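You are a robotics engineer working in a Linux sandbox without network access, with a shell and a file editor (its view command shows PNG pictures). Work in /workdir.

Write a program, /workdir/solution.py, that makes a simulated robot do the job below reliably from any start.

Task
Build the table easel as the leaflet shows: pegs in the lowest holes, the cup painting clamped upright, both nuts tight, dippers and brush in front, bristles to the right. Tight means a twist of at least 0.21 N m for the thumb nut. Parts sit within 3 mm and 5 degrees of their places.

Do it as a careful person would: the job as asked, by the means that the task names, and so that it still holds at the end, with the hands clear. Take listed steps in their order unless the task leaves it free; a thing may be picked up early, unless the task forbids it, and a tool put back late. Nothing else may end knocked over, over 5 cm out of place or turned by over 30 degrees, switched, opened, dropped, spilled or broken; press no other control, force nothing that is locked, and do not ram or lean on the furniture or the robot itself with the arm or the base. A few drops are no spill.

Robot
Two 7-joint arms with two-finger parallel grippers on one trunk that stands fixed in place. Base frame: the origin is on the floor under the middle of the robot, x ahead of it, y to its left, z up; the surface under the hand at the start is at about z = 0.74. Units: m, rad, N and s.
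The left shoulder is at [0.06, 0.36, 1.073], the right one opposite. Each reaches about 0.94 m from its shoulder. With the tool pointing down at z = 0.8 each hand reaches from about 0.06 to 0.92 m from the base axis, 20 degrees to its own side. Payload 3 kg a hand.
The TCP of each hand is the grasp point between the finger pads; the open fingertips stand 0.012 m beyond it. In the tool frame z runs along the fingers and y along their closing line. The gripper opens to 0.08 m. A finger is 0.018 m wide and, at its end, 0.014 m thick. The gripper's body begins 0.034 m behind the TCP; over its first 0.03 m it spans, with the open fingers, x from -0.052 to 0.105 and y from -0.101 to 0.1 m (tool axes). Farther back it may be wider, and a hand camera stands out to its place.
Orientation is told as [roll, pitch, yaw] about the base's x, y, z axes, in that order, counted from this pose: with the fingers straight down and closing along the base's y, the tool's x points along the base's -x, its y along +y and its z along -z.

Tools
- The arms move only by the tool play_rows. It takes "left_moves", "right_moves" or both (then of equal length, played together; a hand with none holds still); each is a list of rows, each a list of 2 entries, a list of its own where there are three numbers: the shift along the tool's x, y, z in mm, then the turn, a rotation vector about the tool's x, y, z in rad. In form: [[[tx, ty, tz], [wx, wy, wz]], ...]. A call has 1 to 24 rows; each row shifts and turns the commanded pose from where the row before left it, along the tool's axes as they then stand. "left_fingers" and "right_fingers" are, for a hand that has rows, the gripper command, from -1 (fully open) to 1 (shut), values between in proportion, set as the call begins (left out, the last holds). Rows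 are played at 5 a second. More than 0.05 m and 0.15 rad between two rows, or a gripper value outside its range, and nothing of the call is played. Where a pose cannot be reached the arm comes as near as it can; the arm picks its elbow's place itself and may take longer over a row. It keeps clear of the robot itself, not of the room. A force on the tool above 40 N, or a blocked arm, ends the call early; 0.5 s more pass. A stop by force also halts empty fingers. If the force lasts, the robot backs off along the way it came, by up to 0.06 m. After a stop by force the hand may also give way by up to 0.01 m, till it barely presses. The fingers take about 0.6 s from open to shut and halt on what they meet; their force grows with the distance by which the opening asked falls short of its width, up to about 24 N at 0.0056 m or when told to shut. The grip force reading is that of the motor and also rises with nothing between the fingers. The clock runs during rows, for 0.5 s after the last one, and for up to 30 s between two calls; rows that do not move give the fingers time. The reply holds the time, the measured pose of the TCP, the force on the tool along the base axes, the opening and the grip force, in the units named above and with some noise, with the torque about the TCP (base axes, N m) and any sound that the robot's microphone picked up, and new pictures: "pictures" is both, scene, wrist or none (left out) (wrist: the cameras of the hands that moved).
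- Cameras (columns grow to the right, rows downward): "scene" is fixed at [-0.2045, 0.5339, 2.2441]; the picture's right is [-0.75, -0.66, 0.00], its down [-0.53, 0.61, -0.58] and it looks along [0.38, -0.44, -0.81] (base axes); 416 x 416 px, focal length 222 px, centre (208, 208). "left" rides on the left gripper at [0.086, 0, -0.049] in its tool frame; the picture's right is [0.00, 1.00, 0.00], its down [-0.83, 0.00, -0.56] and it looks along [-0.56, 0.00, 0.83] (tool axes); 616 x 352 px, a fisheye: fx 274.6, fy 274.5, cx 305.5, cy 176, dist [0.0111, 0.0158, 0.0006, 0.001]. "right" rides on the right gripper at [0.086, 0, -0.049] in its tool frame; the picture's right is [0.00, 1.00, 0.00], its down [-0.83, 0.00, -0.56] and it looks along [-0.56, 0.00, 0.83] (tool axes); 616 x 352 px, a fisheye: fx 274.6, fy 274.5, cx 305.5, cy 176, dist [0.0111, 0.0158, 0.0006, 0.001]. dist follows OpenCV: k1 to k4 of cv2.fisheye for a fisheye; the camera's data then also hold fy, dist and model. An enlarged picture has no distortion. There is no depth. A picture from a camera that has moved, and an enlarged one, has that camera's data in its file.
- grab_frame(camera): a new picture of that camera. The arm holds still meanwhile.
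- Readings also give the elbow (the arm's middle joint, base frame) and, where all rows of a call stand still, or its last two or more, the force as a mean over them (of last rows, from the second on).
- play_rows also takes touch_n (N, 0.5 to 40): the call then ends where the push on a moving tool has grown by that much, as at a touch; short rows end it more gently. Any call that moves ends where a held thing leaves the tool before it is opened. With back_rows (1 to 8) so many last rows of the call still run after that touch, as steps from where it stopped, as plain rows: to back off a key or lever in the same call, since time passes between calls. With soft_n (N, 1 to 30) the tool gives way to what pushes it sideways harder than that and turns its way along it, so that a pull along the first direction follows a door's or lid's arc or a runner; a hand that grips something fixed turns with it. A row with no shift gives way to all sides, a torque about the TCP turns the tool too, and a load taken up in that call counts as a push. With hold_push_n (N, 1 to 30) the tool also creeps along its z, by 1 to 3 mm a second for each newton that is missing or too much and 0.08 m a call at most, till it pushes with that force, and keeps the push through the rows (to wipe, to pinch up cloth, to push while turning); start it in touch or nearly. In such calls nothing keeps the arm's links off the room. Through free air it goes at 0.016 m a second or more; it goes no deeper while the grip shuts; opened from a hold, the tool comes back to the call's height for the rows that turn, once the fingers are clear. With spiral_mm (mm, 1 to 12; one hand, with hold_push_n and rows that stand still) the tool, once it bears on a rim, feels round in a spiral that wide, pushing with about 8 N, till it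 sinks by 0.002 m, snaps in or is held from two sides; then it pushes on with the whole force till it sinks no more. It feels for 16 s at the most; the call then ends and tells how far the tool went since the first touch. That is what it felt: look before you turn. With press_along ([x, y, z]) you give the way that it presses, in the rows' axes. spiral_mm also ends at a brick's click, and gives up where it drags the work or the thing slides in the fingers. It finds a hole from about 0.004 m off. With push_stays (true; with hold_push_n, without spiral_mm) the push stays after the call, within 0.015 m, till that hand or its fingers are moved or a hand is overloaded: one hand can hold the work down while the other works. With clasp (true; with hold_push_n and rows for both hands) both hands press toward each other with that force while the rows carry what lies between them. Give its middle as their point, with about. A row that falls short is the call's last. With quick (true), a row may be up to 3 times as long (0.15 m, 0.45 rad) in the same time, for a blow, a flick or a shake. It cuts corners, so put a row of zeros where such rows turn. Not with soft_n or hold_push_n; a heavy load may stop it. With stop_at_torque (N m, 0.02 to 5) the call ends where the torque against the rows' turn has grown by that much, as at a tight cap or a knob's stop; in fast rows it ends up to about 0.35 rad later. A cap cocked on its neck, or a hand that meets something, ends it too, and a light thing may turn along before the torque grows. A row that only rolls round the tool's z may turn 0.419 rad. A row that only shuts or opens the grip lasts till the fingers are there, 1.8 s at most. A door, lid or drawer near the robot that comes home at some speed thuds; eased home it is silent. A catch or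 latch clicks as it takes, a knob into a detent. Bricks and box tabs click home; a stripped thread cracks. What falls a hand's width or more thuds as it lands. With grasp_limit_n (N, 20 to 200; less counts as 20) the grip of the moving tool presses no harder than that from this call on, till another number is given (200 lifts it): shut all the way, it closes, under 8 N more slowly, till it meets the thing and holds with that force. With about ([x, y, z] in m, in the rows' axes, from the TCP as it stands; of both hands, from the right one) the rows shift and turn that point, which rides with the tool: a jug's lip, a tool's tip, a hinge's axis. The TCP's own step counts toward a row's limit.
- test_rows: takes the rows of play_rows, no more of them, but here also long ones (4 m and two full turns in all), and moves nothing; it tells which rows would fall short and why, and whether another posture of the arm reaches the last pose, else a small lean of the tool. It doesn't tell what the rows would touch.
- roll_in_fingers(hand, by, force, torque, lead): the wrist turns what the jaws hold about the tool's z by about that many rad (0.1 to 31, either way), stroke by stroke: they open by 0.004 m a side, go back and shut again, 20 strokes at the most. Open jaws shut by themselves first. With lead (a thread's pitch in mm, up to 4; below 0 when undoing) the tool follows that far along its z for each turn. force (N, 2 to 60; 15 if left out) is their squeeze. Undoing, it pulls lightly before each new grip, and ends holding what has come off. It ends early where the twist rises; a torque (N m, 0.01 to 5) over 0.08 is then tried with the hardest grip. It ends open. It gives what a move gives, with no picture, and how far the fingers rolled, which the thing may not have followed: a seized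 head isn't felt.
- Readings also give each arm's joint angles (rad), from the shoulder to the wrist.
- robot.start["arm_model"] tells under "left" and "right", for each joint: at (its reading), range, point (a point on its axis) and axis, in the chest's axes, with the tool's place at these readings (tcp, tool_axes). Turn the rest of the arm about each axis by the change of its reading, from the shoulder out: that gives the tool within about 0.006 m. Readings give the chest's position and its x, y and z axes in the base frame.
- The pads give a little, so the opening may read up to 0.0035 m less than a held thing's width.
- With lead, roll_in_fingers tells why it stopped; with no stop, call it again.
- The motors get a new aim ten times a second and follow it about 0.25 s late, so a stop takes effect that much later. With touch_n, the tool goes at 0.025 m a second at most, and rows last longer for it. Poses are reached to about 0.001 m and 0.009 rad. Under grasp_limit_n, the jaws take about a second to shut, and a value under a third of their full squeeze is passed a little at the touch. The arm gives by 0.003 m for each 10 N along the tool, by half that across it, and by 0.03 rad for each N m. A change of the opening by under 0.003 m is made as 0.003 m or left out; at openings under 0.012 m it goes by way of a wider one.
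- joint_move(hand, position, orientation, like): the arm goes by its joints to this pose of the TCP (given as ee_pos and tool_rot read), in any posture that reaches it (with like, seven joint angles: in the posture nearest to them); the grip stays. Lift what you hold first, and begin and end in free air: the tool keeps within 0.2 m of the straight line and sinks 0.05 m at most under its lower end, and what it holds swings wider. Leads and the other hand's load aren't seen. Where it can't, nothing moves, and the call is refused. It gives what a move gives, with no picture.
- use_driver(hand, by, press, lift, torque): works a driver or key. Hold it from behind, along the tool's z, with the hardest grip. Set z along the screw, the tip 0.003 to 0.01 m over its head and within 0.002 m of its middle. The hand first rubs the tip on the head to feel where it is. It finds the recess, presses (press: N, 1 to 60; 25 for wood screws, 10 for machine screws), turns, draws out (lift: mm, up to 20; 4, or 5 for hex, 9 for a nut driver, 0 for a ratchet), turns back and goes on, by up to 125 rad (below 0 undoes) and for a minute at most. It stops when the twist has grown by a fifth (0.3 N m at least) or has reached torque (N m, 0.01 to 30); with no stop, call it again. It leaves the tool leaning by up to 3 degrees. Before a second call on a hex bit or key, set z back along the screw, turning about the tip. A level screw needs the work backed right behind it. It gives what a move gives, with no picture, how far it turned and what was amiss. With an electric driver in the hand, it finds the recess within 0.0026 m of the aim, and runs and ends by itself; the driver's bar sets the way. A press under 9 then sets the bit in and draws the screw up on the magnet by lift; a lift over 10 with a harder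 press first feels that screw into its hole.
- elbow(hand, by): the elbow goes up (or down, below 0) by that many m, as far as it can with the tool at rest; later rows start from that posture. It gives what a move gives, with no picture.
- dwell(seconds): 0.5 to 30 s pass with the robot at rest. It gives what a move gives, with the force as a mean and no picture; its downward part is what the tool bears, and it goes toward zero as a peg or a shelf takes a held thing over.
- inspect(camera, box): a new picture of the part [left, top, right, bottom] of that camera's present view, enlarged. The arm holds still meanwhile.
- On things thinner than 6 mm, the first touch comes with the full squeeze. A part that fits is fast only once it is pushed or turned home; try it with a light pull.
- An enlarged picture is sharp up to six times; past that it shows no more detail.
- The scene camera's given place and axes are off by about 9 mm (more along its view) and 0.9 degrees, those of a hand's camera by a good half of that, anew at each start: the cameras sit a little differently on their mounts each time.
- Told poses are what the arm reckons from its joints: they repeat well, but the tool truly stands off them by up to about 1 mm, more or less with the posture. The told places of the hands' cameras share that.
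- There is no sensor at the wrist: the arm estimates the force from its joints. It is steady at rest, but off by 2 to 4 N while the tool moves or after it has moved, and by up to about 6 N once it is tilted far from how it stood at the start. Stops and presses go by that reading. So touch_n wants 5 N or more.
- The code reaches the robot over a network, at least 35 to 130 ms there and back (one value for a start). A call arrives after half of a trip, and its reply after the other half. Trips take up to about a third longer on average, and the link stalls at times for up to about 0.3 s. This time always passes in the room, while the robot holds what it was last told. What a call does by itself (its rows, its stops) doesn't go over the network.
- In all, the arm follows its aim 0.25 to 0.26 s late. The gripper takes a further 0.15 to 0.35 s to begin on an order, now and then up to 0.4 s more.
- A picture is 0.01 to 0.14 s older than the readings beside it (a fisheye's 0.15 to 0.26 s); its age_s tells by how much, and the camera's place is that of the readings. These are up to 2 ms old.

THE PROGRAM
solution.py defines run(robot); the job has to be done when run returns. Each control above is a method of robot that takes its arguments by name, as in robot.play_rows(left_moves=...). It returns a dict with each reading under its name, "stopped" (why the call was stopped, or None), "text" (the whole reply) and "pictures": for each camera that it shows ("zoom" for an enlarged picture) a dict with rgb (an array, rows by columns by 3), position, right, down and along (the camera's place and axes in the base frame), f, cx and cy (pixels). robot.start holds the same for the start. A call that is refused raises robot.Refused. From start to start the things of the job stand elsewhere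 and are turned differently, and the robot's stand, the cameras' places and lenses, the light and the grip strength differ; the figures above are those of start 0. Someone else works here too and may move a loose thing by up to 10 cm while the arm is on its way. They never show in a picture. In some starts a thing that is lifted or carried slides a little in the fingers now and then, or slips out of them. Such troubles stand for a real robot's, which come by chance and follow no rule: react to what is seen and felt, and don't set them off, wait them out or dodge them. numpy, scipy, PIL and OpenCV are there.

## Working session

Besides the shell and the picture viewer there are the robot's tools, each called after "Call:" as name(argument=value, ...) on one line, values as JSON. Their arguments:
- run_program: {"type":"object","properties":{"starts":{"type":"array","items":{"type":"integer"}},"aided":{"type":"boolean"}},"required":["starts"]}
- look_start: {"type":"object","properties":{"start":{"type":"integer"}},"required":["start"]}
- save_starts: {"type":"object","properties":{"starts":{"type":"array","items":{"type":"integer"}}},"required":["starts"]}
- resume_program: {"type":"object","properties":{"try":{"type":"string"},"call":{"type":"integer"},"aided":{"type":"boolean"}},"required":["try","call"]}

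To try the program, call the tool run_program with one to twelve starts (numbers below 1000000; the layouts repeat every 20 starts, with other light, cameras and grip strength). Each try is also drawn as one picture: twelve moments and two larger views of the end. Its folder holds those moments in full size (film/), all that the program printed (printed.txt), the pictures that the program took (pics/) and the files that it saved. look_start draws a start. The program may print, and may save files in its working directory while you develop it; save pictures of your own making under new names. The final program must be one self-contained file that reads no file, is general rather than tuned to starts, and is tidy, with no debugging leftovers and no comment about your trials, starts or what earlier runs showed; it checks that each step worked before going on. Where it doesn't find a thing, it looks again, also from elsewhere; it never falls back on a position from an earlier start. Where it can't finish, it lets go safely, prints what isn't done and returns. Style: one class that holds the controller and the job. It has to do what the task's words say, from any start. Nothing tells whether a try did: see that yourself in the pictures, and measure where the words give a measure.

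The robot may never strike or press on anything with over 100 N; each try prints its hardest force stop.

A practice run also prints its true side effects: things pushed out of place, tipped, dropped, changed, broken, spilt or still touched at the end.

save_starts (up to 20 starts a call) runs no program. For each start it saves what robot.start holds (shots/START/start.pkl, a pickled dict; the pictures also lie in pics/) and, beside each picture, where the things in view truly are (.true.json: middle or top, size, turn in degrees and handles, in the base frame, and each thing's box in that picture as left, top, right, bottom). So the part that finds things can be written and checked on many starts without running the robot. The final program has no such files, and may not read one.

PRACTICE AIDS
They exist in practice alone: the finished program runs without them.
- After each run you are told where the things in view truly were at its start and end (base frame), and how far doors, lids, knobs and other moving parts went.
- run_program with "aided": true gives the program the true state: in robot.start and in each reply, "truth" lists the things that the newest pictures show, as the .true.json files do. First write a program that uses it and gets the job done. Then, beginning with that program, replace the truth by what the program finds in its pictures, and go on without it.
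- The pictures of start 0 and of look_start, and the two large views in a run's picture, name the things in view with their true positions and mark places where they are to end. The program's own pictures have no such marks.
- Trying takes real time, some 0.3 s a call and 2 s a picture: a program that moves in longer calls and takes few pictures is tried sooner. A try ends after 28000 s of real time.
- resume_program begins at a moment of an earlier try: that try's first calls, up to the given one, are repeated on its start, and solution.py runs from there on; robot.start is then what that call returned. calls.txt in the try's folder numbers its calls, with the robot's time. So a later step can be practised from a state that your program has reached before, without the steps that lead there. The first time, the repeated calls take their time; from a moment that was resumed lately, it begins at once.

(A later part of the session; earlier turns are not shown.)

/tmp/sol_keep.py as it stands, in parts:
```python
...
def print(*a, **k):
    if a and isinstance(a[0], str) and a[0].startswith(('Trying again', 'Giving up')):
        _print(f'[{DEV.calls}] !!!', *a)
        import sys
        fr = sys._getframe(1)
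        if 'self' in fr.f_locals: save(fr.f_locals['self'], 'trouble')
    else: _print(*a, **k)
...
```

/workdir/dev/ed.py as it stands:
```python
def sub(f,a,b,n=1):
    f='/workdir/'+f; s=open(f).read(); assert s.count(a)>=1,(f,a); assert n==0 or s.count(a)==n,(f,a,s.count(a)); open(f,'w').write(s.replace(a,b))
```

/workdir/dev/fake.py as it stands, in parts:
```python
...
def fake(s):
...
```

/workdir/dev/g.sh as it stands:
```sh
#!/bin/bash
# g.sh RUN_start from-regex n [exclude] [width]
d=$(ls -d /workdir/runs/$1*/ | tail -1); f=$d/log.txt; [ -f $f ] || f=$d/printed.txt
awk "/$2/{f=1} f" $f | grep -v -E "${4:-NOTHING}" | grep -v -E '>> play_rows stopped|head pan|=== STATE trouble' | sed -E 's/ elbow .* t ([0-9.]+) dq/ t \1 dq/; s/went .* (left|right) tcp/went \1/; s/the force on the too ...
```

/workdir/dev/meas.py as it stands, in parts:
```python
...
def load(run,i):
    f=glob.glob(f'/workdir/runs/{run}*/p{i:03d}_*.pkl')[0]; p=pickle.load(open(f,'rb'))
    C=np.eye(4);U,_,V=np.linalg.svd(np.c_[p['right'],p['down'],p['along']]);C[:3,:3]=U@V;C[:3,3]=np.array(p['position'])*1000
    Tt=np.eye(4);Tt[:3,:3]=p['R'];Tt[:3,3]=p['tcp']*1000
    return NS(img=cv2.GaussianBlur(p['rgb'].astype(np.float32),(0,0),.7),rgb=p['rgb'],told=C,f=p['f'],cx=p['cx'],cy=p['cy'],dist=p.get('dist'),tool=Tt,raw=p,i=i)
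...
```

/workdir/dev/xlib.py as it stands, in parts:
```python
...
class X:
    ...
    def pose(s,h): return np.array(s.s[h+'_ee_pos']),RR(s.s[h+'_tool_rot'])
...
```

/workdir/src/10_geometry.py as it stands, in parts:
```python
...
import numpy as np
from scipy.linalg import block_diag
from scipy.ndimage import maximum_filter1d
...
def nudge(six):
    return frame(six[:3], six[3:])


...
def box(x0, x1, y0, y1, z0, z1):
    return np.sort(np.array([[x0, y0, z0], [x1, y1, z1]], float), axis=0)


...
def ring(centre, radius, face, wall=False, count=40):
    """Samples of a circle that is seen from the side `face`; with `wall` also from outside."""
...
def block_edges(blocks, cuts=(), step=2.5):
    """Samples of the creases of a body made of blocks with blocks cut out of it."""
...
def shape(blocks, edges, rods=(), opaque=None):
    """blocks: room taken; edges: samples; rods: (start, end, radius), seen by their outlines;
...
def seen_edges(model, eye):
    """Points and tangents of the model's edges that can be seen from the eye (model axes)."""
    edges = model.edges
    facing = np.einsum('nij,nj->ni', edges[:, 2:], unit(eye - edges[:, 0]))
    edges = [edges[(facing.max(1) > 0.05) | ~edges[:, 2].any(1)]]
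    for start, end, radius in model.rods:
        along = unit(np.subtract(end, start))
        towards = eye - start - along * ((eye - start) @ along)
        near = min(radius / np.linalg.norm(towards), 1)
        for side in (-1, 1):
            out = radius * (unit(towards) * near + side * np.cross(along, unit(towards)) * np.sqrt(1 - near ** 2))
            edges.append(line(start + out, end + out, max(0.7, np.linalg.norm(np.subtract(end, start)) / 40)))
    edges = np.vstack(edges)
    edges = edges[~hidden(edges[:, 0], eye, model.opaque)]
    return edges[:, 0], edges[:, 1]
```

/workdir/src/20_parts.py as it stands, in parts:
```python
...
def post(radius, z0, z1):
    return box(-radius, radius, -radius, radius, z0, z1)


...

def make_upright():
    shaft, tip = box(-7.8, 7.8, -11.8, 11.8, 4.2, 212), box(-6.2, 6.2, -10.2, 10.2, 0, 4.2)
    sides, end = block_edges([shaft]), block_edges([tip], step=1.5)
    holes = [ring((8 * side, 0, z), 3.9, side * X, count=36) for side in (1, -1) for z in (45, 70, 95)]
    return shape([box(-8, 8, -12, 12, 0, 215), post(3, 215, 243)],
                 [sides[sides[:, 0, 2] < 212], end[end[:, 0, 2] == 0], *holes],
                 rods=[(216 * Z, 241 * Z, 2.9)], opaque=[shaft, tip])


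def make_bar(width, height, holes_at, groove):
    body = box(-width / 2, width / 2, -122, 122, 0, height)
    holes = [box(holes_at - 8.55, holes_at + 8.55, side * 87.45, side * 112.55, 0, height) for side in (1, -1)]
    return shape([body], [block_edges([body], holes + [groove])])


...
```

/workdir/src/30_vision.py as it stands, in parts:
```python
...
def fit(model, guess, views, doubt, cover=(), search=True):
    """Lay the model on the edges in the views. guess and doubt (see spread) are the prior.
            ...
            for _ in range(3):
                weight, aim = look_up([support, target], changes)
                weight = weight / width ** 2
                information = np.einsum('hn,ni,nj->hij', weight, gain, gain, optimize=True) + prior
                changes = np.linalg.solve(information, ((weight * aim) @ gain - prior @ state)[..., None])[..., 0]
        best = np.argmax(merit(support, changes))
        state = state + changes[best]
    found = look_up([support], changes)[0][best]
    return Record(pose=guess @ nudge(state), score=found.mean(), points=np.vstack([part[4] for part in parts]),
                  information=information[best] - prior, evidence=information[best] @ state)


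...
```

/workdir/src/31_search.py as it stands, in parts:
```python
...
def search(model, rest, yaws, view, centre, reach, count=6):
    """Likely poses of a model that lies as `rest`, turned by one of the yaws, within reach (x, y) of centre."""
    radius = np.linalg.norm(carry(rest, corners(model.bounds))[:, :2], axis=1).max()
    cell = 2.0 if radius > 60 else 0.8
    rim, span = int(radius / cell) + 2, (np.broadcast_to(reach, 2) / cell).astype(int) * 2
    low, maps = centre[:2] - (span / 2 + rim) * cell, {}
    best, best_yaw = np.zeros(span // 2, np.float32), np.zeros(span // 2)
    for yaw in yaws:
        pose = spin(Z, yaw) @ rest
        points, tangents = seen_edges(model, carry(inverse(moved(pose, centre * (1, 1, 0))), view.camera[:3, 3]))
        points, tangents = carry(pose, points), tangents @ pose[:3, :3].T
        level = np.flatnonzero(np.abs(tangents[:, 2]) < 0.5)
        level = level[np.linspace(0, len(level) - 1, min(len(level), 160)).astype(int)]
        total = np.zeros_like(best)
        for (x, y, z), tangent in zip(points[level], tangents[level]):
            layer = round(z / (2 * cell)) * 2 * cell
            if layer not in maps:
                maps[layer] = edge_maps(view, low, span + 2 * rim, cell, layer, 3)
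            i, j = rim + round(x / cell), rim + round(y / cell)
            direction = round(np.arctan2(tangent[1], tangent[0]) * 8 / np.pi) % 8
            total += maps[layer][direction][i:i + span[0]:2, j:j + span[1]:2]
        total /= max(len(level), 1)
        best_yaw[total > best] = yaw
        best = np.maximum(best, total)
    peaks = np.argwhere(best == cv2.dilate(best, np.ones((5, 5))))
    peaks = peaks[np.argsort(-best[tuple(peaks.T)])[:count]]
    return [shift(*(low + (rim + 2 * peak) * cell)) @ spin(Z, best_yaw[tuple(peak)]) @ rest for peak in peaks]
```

```bash
cd /workdir; dev/g.sh 039_start36 'TAKE left dipper' 32 NOTHING 260; echo; dev/g.sh 039_start36 'TAKE left nut' 14;  echo; dev/g.sh 039_start36 'PUT left upright' 42 'went|obs'
```

```text
[443] TAKE left dipper right 0.4 [ 675.73 -413.18 781.7 ] [ -0. -20. -45.] opening 46
[446] went right [ 662. -400. 833.] tw -89 lean 0.25 t 1105.9 dq 0.1
[447] fit v84 DIPPER score 0.76 n 226 change [ 0.22 0.16 -0.08 -0.05 -0.06 -0. ]
[447] obs left dipper [ 677.12 -414.36 751.99] [ -0.04 -0.04 -45. ]
[448] play right {'right_fingers': -0.1499999999999999} to [ 668.66 -405.83 809.87] err [-0.16 -0.47 0.13] [ 1.24 1.41 -0.61] F [ 1.4 -2.7 -0.4] w 46.0
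[449] play right {'touch_n': 7} to [ 675.91 -413.12 781.69] err [-0.51 -0.28 0.21] [ 1.24 1.41 -0.61] F [-1.1 -2.1 0.6] w 46.0
[450] fingers right 0 35.0 21.1 F [-1. -2.1 0.6]
[451] STOP stopped in row 8 (right hand): the held thing left the tool; the commanded pose is now the measured one
[451] !!! Trying again: the left dipper slipped out of the fingers.
[452] went right [ 617. -355. 1034.] tw -88 lean 0.11 t 1115.6 dq 0.01
[453] fingers right 80.0 80.19999999999999 0.0 F [-0.9 -0.2 0.4]
[454] detect [0.62 0.45 0.34 0.32 0.28 0.25]
[454] detect [0.52 0.39 0.34 0.32 0.28 0.28]
[454] found left dipper [ 677.31 -414.59 752. ] [ 0. 0. -0.]
[454] TAKE left dipper right 0.4 [ 676.1 -413.38 781.7 ] [ 0. -20. -45.] opening 46
[455] went right [ 663. -400. 834.] tw -89 lean 0.25 t 1120.1 dq 0.03
[456] fit v86 DIPPER score 0.79 n 200 change [-0.26 0.16 -0.66 -0.21 0.11 -0. ]
[456] obs left dipper [ 677.05 -414.11 751.86] [ -0.17 0.06 -45. ]
[457] play right {'right_fingers': -0.1499999999999999} to [ 668.74 -405.56 809.76] err [-0.04 0.36 -0.46] [-1.8 -0.34 2.87] F [ 0.2 -1.5 0.8] w 46.0
[458] play right {'touch_n': 7} to [ 675.92 -412.86 781.56] err [-0.42 -0.44 0.04] [-1.11 -0.33 4.75] F [-0.8 -1.7 0.4] w 46.0
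[459] fingers right 0 35.0 21.2 F [ 0.6 -1.8 0.6]
[460] play right {} to [ 675.92 -412.86 811.56] err [-0.02 -0.44 -0.36] [ 3.2 -0.33 2.87] F [-0.1 -1.2 0.1] w 35.0
[460] PUT left dipper
[461] went left [ 410. 404. 1123.] tw 38 lean 0.00 t 1131.1 dq 0.0
[464] went right [640. 32. 825.] tw -86 lean 0.23 t 1138.7 dq 0.17
[465] play right {} to [640.7 31.12 810.07] err [-0.3 1.08 -0.37] [-2.37 0.18 -3.16] F [ 0. -2.6 1.6] w 35.0
[466] fit v87 DIPPER score 0.66 n 138 change [ 1.39 0.44 1.09 0.47 -0.93 -0.09]
[466] fit v87 FOOT score 0.77 n 159 change [ 0.83 -0.04 -0.2 -0.14 0.17 -0.1 ]
[466] obs left dipper [643.46 32.26 781.07] [ 0.33 -1.13 -4.85]
[466] obs foot [669.77 -11.56 752.15] [ 0.14 -0.16 -5.11]
[466] gap [1.41 0.35 0.57] off [-0.02 1.37 22.91]
[467] went left [642. 244. 877.] tw -48 lean 0.65 t 1144.1 dq 0.0

[378] TAKE left nut right 2.1 [ 685.74 -285.21 769.76] [ 0. -15. 0.] opening 40
[380] went right [ 671. -286. 823.] tw -52 lean 0.04 t 852.0 dq 0.01
[381] fit v72 NUT score 0.09 n 129 change [ 3.17 -0.27 1.62 -0.16 0.02 0. ]
[381] obs left nut [ 687.55 -285.21 752. ] [0. 0. 0.]
[381] !!! Trying again: the left nut is not where it was.
[382] went right [ 604. -285. 1034.] tw -52 lean 0.02 t 854.3 dq 0.0
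[383] detect [0.66 0.35 0.31 0.3 0.29 0.28]
[383] detect [0.56 0.4 0.36 0.33 0.32 0.31]
[383] found left nut [ 682.29 -344.56 752. ] [ 0. 0. -0.]
[383] TAKE left nut right 2.1 [ 680.48 -344.56 769.76] [ 0. -15. -0.] opening 40
[384] went right [ 666. -345. 823.] tw -47 lean 0.01 t 857.2 dq 0.03
[385] fit v74 NUT score 0.87 n 129 change [-1.5 -0.15 1.9 0.04 1.07 0. ]
[385] obs left nut [ 682.73 -344.68 752.19] [ 0.02 0.53 -0. ]
[386] play right {'right_fingers': 0.0} to [ 673.59 -344.69 799.02] err [ 0.21 0.09 -0.62] [-3.08 0.07 -4.31] F [-0.8 -0.8 -1.2] w 39.9

[84] PUT left upright
[87] play left {} to [710.79 84.63 993.2 ] err [ 0.21 0.57 -0.2 ] [3.21 4.84 0.17] F [ 0.5 -0.2 1.2] w 23.9
[87] gap [7.46 2.08 2.09] off [-0.82 0.08 35.8 ]
[89] fit v22 UPRIGHT score 0.64 n 178 change [ 0.58 -2.2 1.68 0.43 0.52 -0.23]
[89] fit v22 FOOT score 0.84 n 186 change [ 0.02 -0.15 -0.4 0.24 -0.15 0.02]
[89] gap [0.31 1.59 0.96] off [-0.25 -0.38 36.29]
[93] fit v23 UPRIGHT score 0.72 n 131 change [ 0.23 -0.96 0.64 -0.04 -0.03 -0.1 ]
[93] fit v23 FOOT score 0.91 n 236 change [ 1.01 -0.26 0.37 0. -0.13 -0.23]
[93] gap [0.29 0.68 0.35] off [-0.56 1.01 35.89]
[94] play left {} to [708.67 83.76 991. ] err [-0.37 0.34 0.2 ] [ 2.99 6.3 -7.33] F [ 0.5 -0.8 0.8] w 23.9
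[95] slide left {} by [ 1.75 0.9 -4.19] left [-0.15 0.2 0.61] F [-1.2 -1.2 0.8] w 23.9
[96] slide left {'touch_n': 6} by [-0.15 0.23 -8.39] left [-0.05 0.23 -0.49] F [-1.3 -1. 0.3] w 23.9
[97] slide left {'touch_n': 26} by [ -0.06 0.2 -36.49] left [ 0.24 0.9 -11.89] F [-1.2 1.7 19.3] w 23.9
[98] slide left {} by [-0. -0.02 5.55] left [ 0.1 -0.12 5.55] F [-0.1 0.3 10.5] w 23.9
[99] slide left {} by [-0. -0.01 2.91] left [-0. -0.31 2.91] F [0.4 0.2 5.5] w 23.9
[100] slide left {} by [-0. -0. 1.41] left [ 0.1 -0.2 1.41] F [ 0.5 -0.1 4. ] w 23.9
[101] fingers left 40 39.9 0.0 F [-0.7 0.3 -0.1]
[102] slide left {} by [-1.93 0.75 54.09] left [ 0.07 -0.25 2.19] F [-0.4 -0.7 1. ] w 39.9
[102] gap [4.28 2.9 2.42] off [-0. 0. 0.]
[107] fit v24 UPRIGHT score 0.60 n 396 change [-0.75 -5.75 -5.42 -1.83 0.33 0.11]
[107] fit v24 FOOT score 0.83 n 324 change [ 0.35 1.23 -1.15 0.48 -0.02 -0.08]
[107] !!! Trying again: the left upright sits 6 mm off.
[107] gap [4.28 2.91 2.42] off [0. 0. 0.]
[109] fit v25 UPRIGHT score 0.61 n 401 change [-0.44 -3.98 1.06 -1.37 0.2 0.14]
[109] fit v25 FOOT score 0.83 n 328 change [ 0.13 0.01 -1.47 0.11 0.07 -0.05]
[109] off seat [-0.15 -0.86 -0.02 -0.42 0.06 0.17]
[109] === STATE left upright robot time 221.4 real 347
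[109] TAKE right peg right 15.1 [ 752.02 -289.87 772.41] [ -5.46 -23.91 -2.94] opening 26
[112] fit v26 PEG score 0.91 n 103 change [-2.06 0.16 0.33 0. 0.15 0.15]
[113] play right {'right_fingers': 0.35} to [ 739.19 -286.26 799.63] err [-0.79 0.36 -0.73] [1.24 2.89 1.66] F [-1. -1.4 0.5] w 25.5
[114] play right {'touch_n': 7} to [ 751.13 -289.71 772.33] err [-1.03 -0.19 -0.33] [1.24 2.89 1.66] F [-0.3 -2.6 1.1] w 25.5
[115] fingers right 0 12.9 21.1 F [-0.3 -2.6 1.1]
[116] play right {} to [ 728.25 -287.75 771.13] err [-0.85 0.15 0.27] [1.24 2.89 1.66] F [ 1.1 -3.1 2.5] w 12.9
[116] PUT right peg
[120] play right {} to [ 632.33 -108.09 803.34] err [ 0.17 -0.11 -0.14] [0.77 3.81 2.22] F [-0.7 -3.4 2.1] w 12.9
[121] fit v27 PEG score 0.75 n 32 change [-1.89 0.22 0.36 -0.01 0.48 0.05]
[121] fit v27 UPRIGHT score 0.60 n 42 change [-0.92 -0.26 0.06 0.42 -0.09 0. ]
[121] gap [2.31 0.54 0.64] off [-30.08 0.7 -2.03]
[123] fingers left 80.0 80.19999999999999 0.0 F [-0.6 -0.4 -0.7]
[124] fit v28 PEG score 0.80 n 142 change [-0.93 0.39 0.24 0.03 -0.39 -0.25]
[124] fit v28 UPRIGHT score 0.66 n 190 change [-0.08 4.88 -2.54 -0.71 -0.24 0.37]
[124] gap [0.3 0.47 0.48] off [-30.57 0.14 -1. ]
```

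```bash
cd /workdir; python3 dev/v.py 039_start36 '[22,24,25,28]' 4 480 crop; cp /tmp/a.png /tmp/b.png; dev/g.sh 039_start5 'calib left' 28 'went|fingers'; python3 dev/v.py 039_start5 '[14,47,50]' 3 640
```

```text
[26] calib left [0.44 1.07 6.05] [ 0.36 8.18 -11.31] tilt [1.33 0.12 0.91] foot [683.39 85.5 752.39] [ -0. 0.03 -175.65] res [1.36 1.82 2.51 1.59 2.22 1.35]
[29] detect [0.66 0.66 0.39 0.35 0.35 0.3 ]
[29] tray [ 887.24 -178.84 752. ] [0. 0. 2.41]
[30] detect [0.92 0.91 0.5 0.44 0.43 0.37]
[30] found right nut [711.79 -87.51 752. ] [0. 0. 0.]
[30] detect [0.92 0.91 0.5 0.44 0.43 0.37]
[30] found left nut [ 714.01 -147.18 752. ] [ 0. 0. -0.]
[30] detect [0.63 0.63 0.34 0.33 0.28 0.21]
[30] detect [0.61 0.6 0.37 0.35 0.32 0.32]
[30] found right dipper [ 720.86 -276.74 752. ] [0. 0. 0.]
[30] detect [0.63 0.63 0.34 0.33 0.28 0.21]
[30] detect [0.61 0.6 0.37 0.35 0.32 0.32]
[30] found left dipper [ 718.88 -198.58 752. ] [ 0. 0. -0.]
[32] detect [0.73 0.54 0.54 0.52 0.47 0.46]
[32] fit v14 LEDGE score 0.55 n 567 change [ 0.03 -0.37 -0.08 0.76 -0.04 0.2 ]
[32] fit v14 LEDGE score 0.48 n 567 change [-0.04 0.01 0.24 0.03 0.01 0. ]
[32] detect [0.74 0.73 0.73 0.66 0.62 0.58]
[32] fit v14 LEDGE score 0.55 n 567 change [ 0.01 -0.36 -0.02 0.73 -0.04 0.2 ]
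[32] fit v14 LEDGE score 0.55 n 567 change [ 0. -0.38 -0.08 0.77 0. 0.2 ]
[32] found ledge [621.6 450.77 752. ] [ 0. 0. -172.04]
[32] detect [0.77 0.76 0.72 0.72 0.65 0.53]
[32] fit v14 CLAMP score 0.76 n 358 change [-0. -0.86 0.19 0.07 0.04 -0. ]
[32] fit v14 CLAMP score 0.69 n 407 change [ 0.02 0.08 0.11 -0.11 0.06 0.07]
[32] found clamp [547.94 339.64 755.18] [-16.17 -3.14 0.12]
[32] detect [0.87 0.74 0.53 0.52 0.52 0.51]
[32] found rail [794.2 500.16 752.68] [-1.58 -2.04 11.72]
[32] fit v12 TRAY score 0.61 n 966 change [-0.24 -0.28 -0.47 0.12 -0.05 -0.03]
[32] fit v14 TRAY score 0.61 n 966 change [-0.24 -0.28 -0.47 0.12 -0.05 -0.03]
```

View /tmp/b.png

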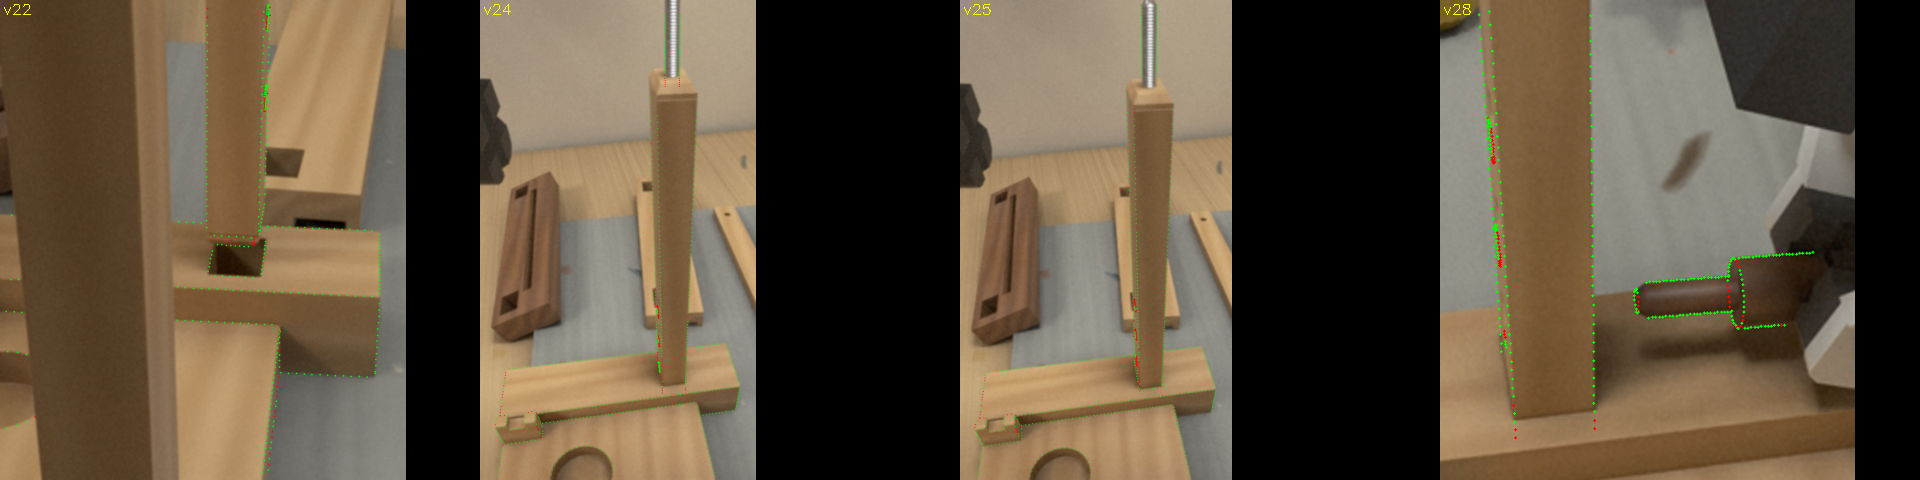

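View /tmp/a.png

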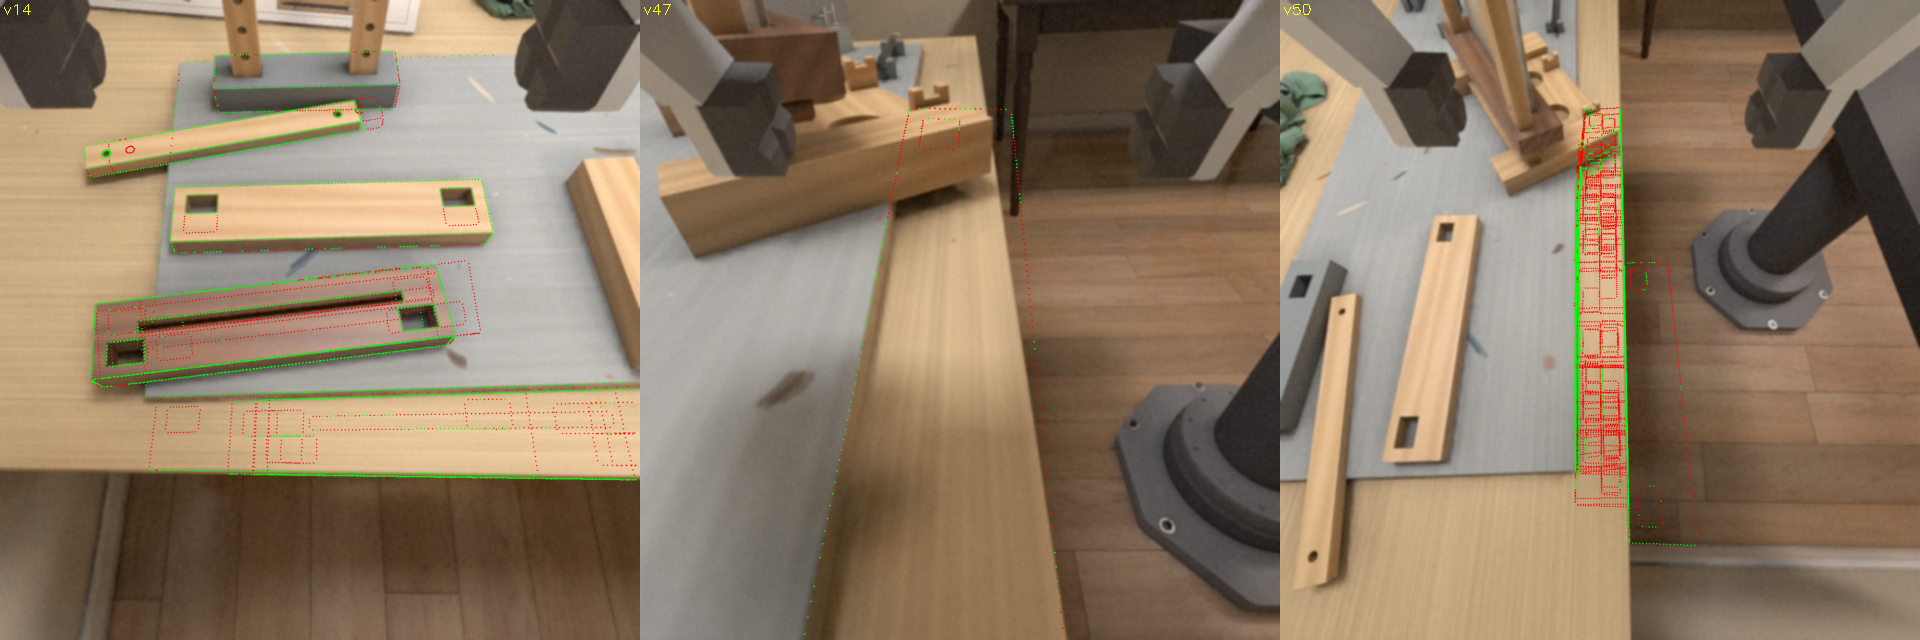

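```bash
cd /workdir; python3 - <<'E'
exec(open('/workdir/dev/ed.py').read())
s=open('src/20_parts.py').read();a=s.index('def make_upright');b=s.index('def make_bar')
open('src/20_parts.py','w').write(s[:a]+'''def make_upright():
    shaft, core = box(-7.8, 7.8, -11.8, 11.8, 4.2, 210.8), box(-6.2, 6.2, -10.2, 10.2, 0, 215)
    ends = block_edges([core], step=1.5)
    holes = [ring((8 * side, 0, z), 3.9, side * X) for side in (1, -1) for z in (45, 70, 95)]
    return shape([box(-8, 8, -12, 12, 0, 215), post(3, 215, 243)], [block_edges([shaft]), ends[ends[:, 1, 2] == 0], *holes],
                 rods=[(216 * Z, 241 * Z, 2.9)], opaque=[shaft, core])


'''+s[b:])
sub('src/10_geometry.py','''    edges = [edges[(facing.max(1) > 0.05) | ~edges[:, 2].any(1)]]''','''    flat = (edges[:, 2] == edges[:, 3]).all(1)
    edges = [edges[(facing.max(1) > np.where(flat, 0.2, 0.05)) | ~edges[:, 2].any(1)]]''')
sub('src/30_vision.py','''    return Record(pose=guess @ nudge(state), score=found.mean(), points=''','''    normals = np.vstack([part[2] for part in parts])
    least = eigh((normals.T * found) @ normals + np.eye(2), normals.T @ normals + 2 * np.eye(2), eigvals_only=True)[0]
    return Record(pose=guess @ nudge(state), mean=found.mean(), least=least, score=(found.mean() + least) / 2, points=''')
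sub('src/10_geometry.py','import block_diag','import block_diag, eigh')
sub('src/31_search.py','''        level = level[np.linspace(0, len(level) - 1, min(len(level), 160)).astype(int)]
''','''        along = np.abs(tangents[level] @ pose[:3, 1]) > 0.7
        level = np.hstack([group[::len(group) // 80 + 1] for group in (level[along], level[~along])])
''')
E
cat > /tmp/t4.py <<'E'
import sys
exec(open('/workdir/dev/fake.py').read())
R=[]
for f in sorted(glob.glob('/workdir/runs/039*/v0*.pkl'))[int(sys.argv[1])::2]:
    d=pickle.load(open(f,'rb'));v=Record(**d);v.image=d['image'].astype(np.float32)/255
    for x in d['fits']:
        if x['name']=='TRAY' : continue
        r=fit(globals()[x['name']],x['guess'],[v],x['doubt'],x['cover'])
        if r.score: R.append((f[18:],x['name'],len(d['fits']),x['score'],r.mean,r.least,r.pose[:3,3]))
pickle.dump(R,open(f'/tmp/R{sys.argv[1]}.pkl','wb'))
E
time (python3 /tmp/t4.py 0 & sleep 3; python3 /tmp/t4.py 1; wait)
cat > /tmp/t5.py <<'E'
import pickle,numpy as np
np.set_printoptions(precision=2,suppress=True,linewidth=200)
R=sum((pickle.load(open(f'/tmp/R{k}.pkl','rb')) for k in (0,1)),[])
for n in sorted({r[1] for r in R}):
    T=[r for r in R if r[1]==n and r[2]<=3]
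    A=np.array([r[3:6] for r in T]);s=(A[:,1]+A[:,2])/2
    print(n,len(T),'old',np.percentile(A[:,0],[0,5,20,50]),'mean',np.percentile(A[:,1],[0,5,20,50]),'least',np.percentile(A[:,2],[0,5,20,50]),'score',np.percentile(s,[0,5,20,50]))
    print('     ',[(T[i][0][:-4],round(float(A[i,1]),2),round(float(A[i,2]),2)) for i in np.argsort(s)[:5] if s[i]<.6])
for r in R:
    if r[0]=='start5/v014.pkl' and r[4]>.5: print(r[1],np.array(r[3:6]),r[6])
E
python3 /tmp/t5.py
```

```text
BRUSH 9 old [0.64 0.64 0.66 0.75] mean [0.63 0.64 0.67 0.75] least [0.5  0.51 0.54 0.63] score [0.58 0.58 0.63 0.68]
      [('start36/v090', 0.66, 0.5), ('start36/v091', 0.63, 0.55)]
CLAMP 16 old [0.33 0.35 0.38 0.79] mean [0.34 0.34 0.38 0.79] least [0.09 0.12 0.3  0.7 ] score [0.22 0.23 0.33 0.74]
      [('start5/v051', 0.36, 0.09), ('start5/v045', 0.34, 0.13), ('start5/v049', 0.34, 0.3), ('start5/v047', 0.39, 0.28), ('start5/v043', 0.38, 0.31)]
DIPPER 17 old [0.64 0.66 0.68 0.76] mean [0.65 0.67 0.7  0.76] least [0.52 0.53 0.58 0.7 ] score [0.6  0.61 0.65 0.74]
      []
FOOT 128 old [0.29 0.76 0.8  0.85] mean [0.29 0.75 0.8  0.85] least [0.19 0.71 0.76 0.82] score [0.24 0.73 0.78 0.83]
      [('start13/v018', 0.29, 0.19)]
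LEDGE 35 old [0.58 0.61 0.7  0.8 ] mean [0.58 0.61 0.7  0.8 ] least [0.53 0.58 0.68 0.76] score [0.56 0.59 0.69 0.79]
      [('start5/v042', 0.58, 0.53), ('start9/v093', 0.59, 0.56)]
NUT 27 old [0.07 0.27 0.76 0.81] mean [0.07 0.28 0.76 0.81] least [0.07 0.24 0.68 0.74] score [0.07 0.26 0.72 0.78]
      [('start9/v073', 0.07, 0.07), ('start36/v072', 0.1, 0.08)]
PAINTING 20 old [0.69 0.74 0.77 0.85] mean [0.69 0.74 0.77 0.85] least [0.51 0.56 0.64 0.73] score [0.6  0.69 0.73 0.78]
      []
PEG 36 old [0.7  0.73 0.76 0.85] mean [0.7  0.72 0.78 0.86] least [0.54 0.61 0.67 0.75] score [0.63 0.66 0.73 0.82]
      []
RAIL 12 old [0.76 0.77 0.79 0.81] mean [0.77 0.78 0.79 0.81] least [0.72 0.73 0.76 0.79] score [0.74 0.76 0.77 0.81]
      []
UPRIGHT 148 old [0.37 0.56 0.66 0.76] mean [0.32 0.52 0.65 0.74] least [0.24 0.41 0.5  0.54] score [0.32 0.48 0.58 0.65]
      [('start9/v049', 0.32, 0.31), ('start36/v060', 0.55, 0.26), ('start36/v051', 0.58, 0.24), ('start9/v068', 0.44, 0.44), ('start36/v036', 0.5, 0.41)]
WASHER 20 old [0.74 0.75 0.8  0.86] mean [0.75 0.75 0.79 0.86] least [0.62 0.65 0.69 0.79] score [0.69 0.7  0.76 0.83]
      []
LEDGE [0.73 0.73 0.72] [621.59 450.77 752.18]
LEDGE [0.52 0.53 0.5 ] [716.46 409.62 749.45]
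LEDGE [0.54 0.54 0.22] [625.06 426.3  751.88]
LEDGE [0.54 0.54 0.26] [616.83 484.88 752.16]
LEDGE [0.55 0.55 0.51] [621.67 450.39 752.07]
LEDGE [0.74 0.73 0.72] [621.6  450.76 752.13]
LEDGE [0.51 0.51 0.39] [723.04 414.24 733.03]
LEDGE [0.62 0.62 0.08] [550.84 326.83 748.89]
LEDGE [0.55 0.55 0.43] [603.42 448.29 750.13]
LEDGE [0.51 0.51 0.23] [607.55 423.69 749.98]
LEDGE [0.73 0.73 0.72] [621.56 450.76 752.18]
LEDGE [0.53 0.53 0.5 ] [716.51 409.65 749.4 ]
LEDGE [0.51 0.51 0.24] [604.26 415.61 754.27]
LEDGE [0.73 0.73 0.72] [621.61 450.78 752.2 ]
LEDGE [0.54 0.55 0.22] [625.12 426.29 751.77]
LEDGE [0.55 0.55 0.23] [618.32 475.44 751.76]
LEDGE [0.66 0.66 0.19] [632.86 456.9  736.25]
LEDGE [0.5  0.5  0.17] [627.   475.82 747.44]
LEDGE [0.58 0.56 0.14] [637.31 424.43 736.27]
LEDGE [0.55 0.56 0.52] [621.67 450.39 752.08]
LEDGE [0.55 0.56 0.52] [621.67 450.37 752.07]
CLAMP [0.76 0.76 0.74] [714.05 409.74 752.75]
CLAMP [0.65 0.65 0.64] [617.85 450.18 756.35]
CLAMP [0.72 0.72 0.07] [548.14 356.53 750.62]
CLAMP [0.77 0.77 0.08] [547.89 334.51 756.53]
CLAMP [0.72 0.72 0.07] [549.81 411.22 751.62]
CLAMP [0.53 0.53 0.3 ] [594.45 444.78 758.22]
CLAMP [0.76 0.76 0.08] [547.96 341.16 754.82]
CLAMP [0.69 0.69 0.61] [714.06 409.69 752.82]
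RAIL [0.87 0.87 0.69] [794.25 500.14 752.65]
RAIL [0.53 0.52 0.34] [604.28 446.64 747.57]
RAIL [0.52 0.53 0.35] [604.02 449.06 747.62]
RAIL [0.51 0.52 0.26] [647.69 446.05 758.1 ]
RAIL [0.52 0.52 0.26] [643.31 461.01 754.62]
RAIL [0.74 0.74 0.25] [798.86 481.25 752.47]
real	1m47.119s
user	3m30.429s
sys	0m2.142s
```

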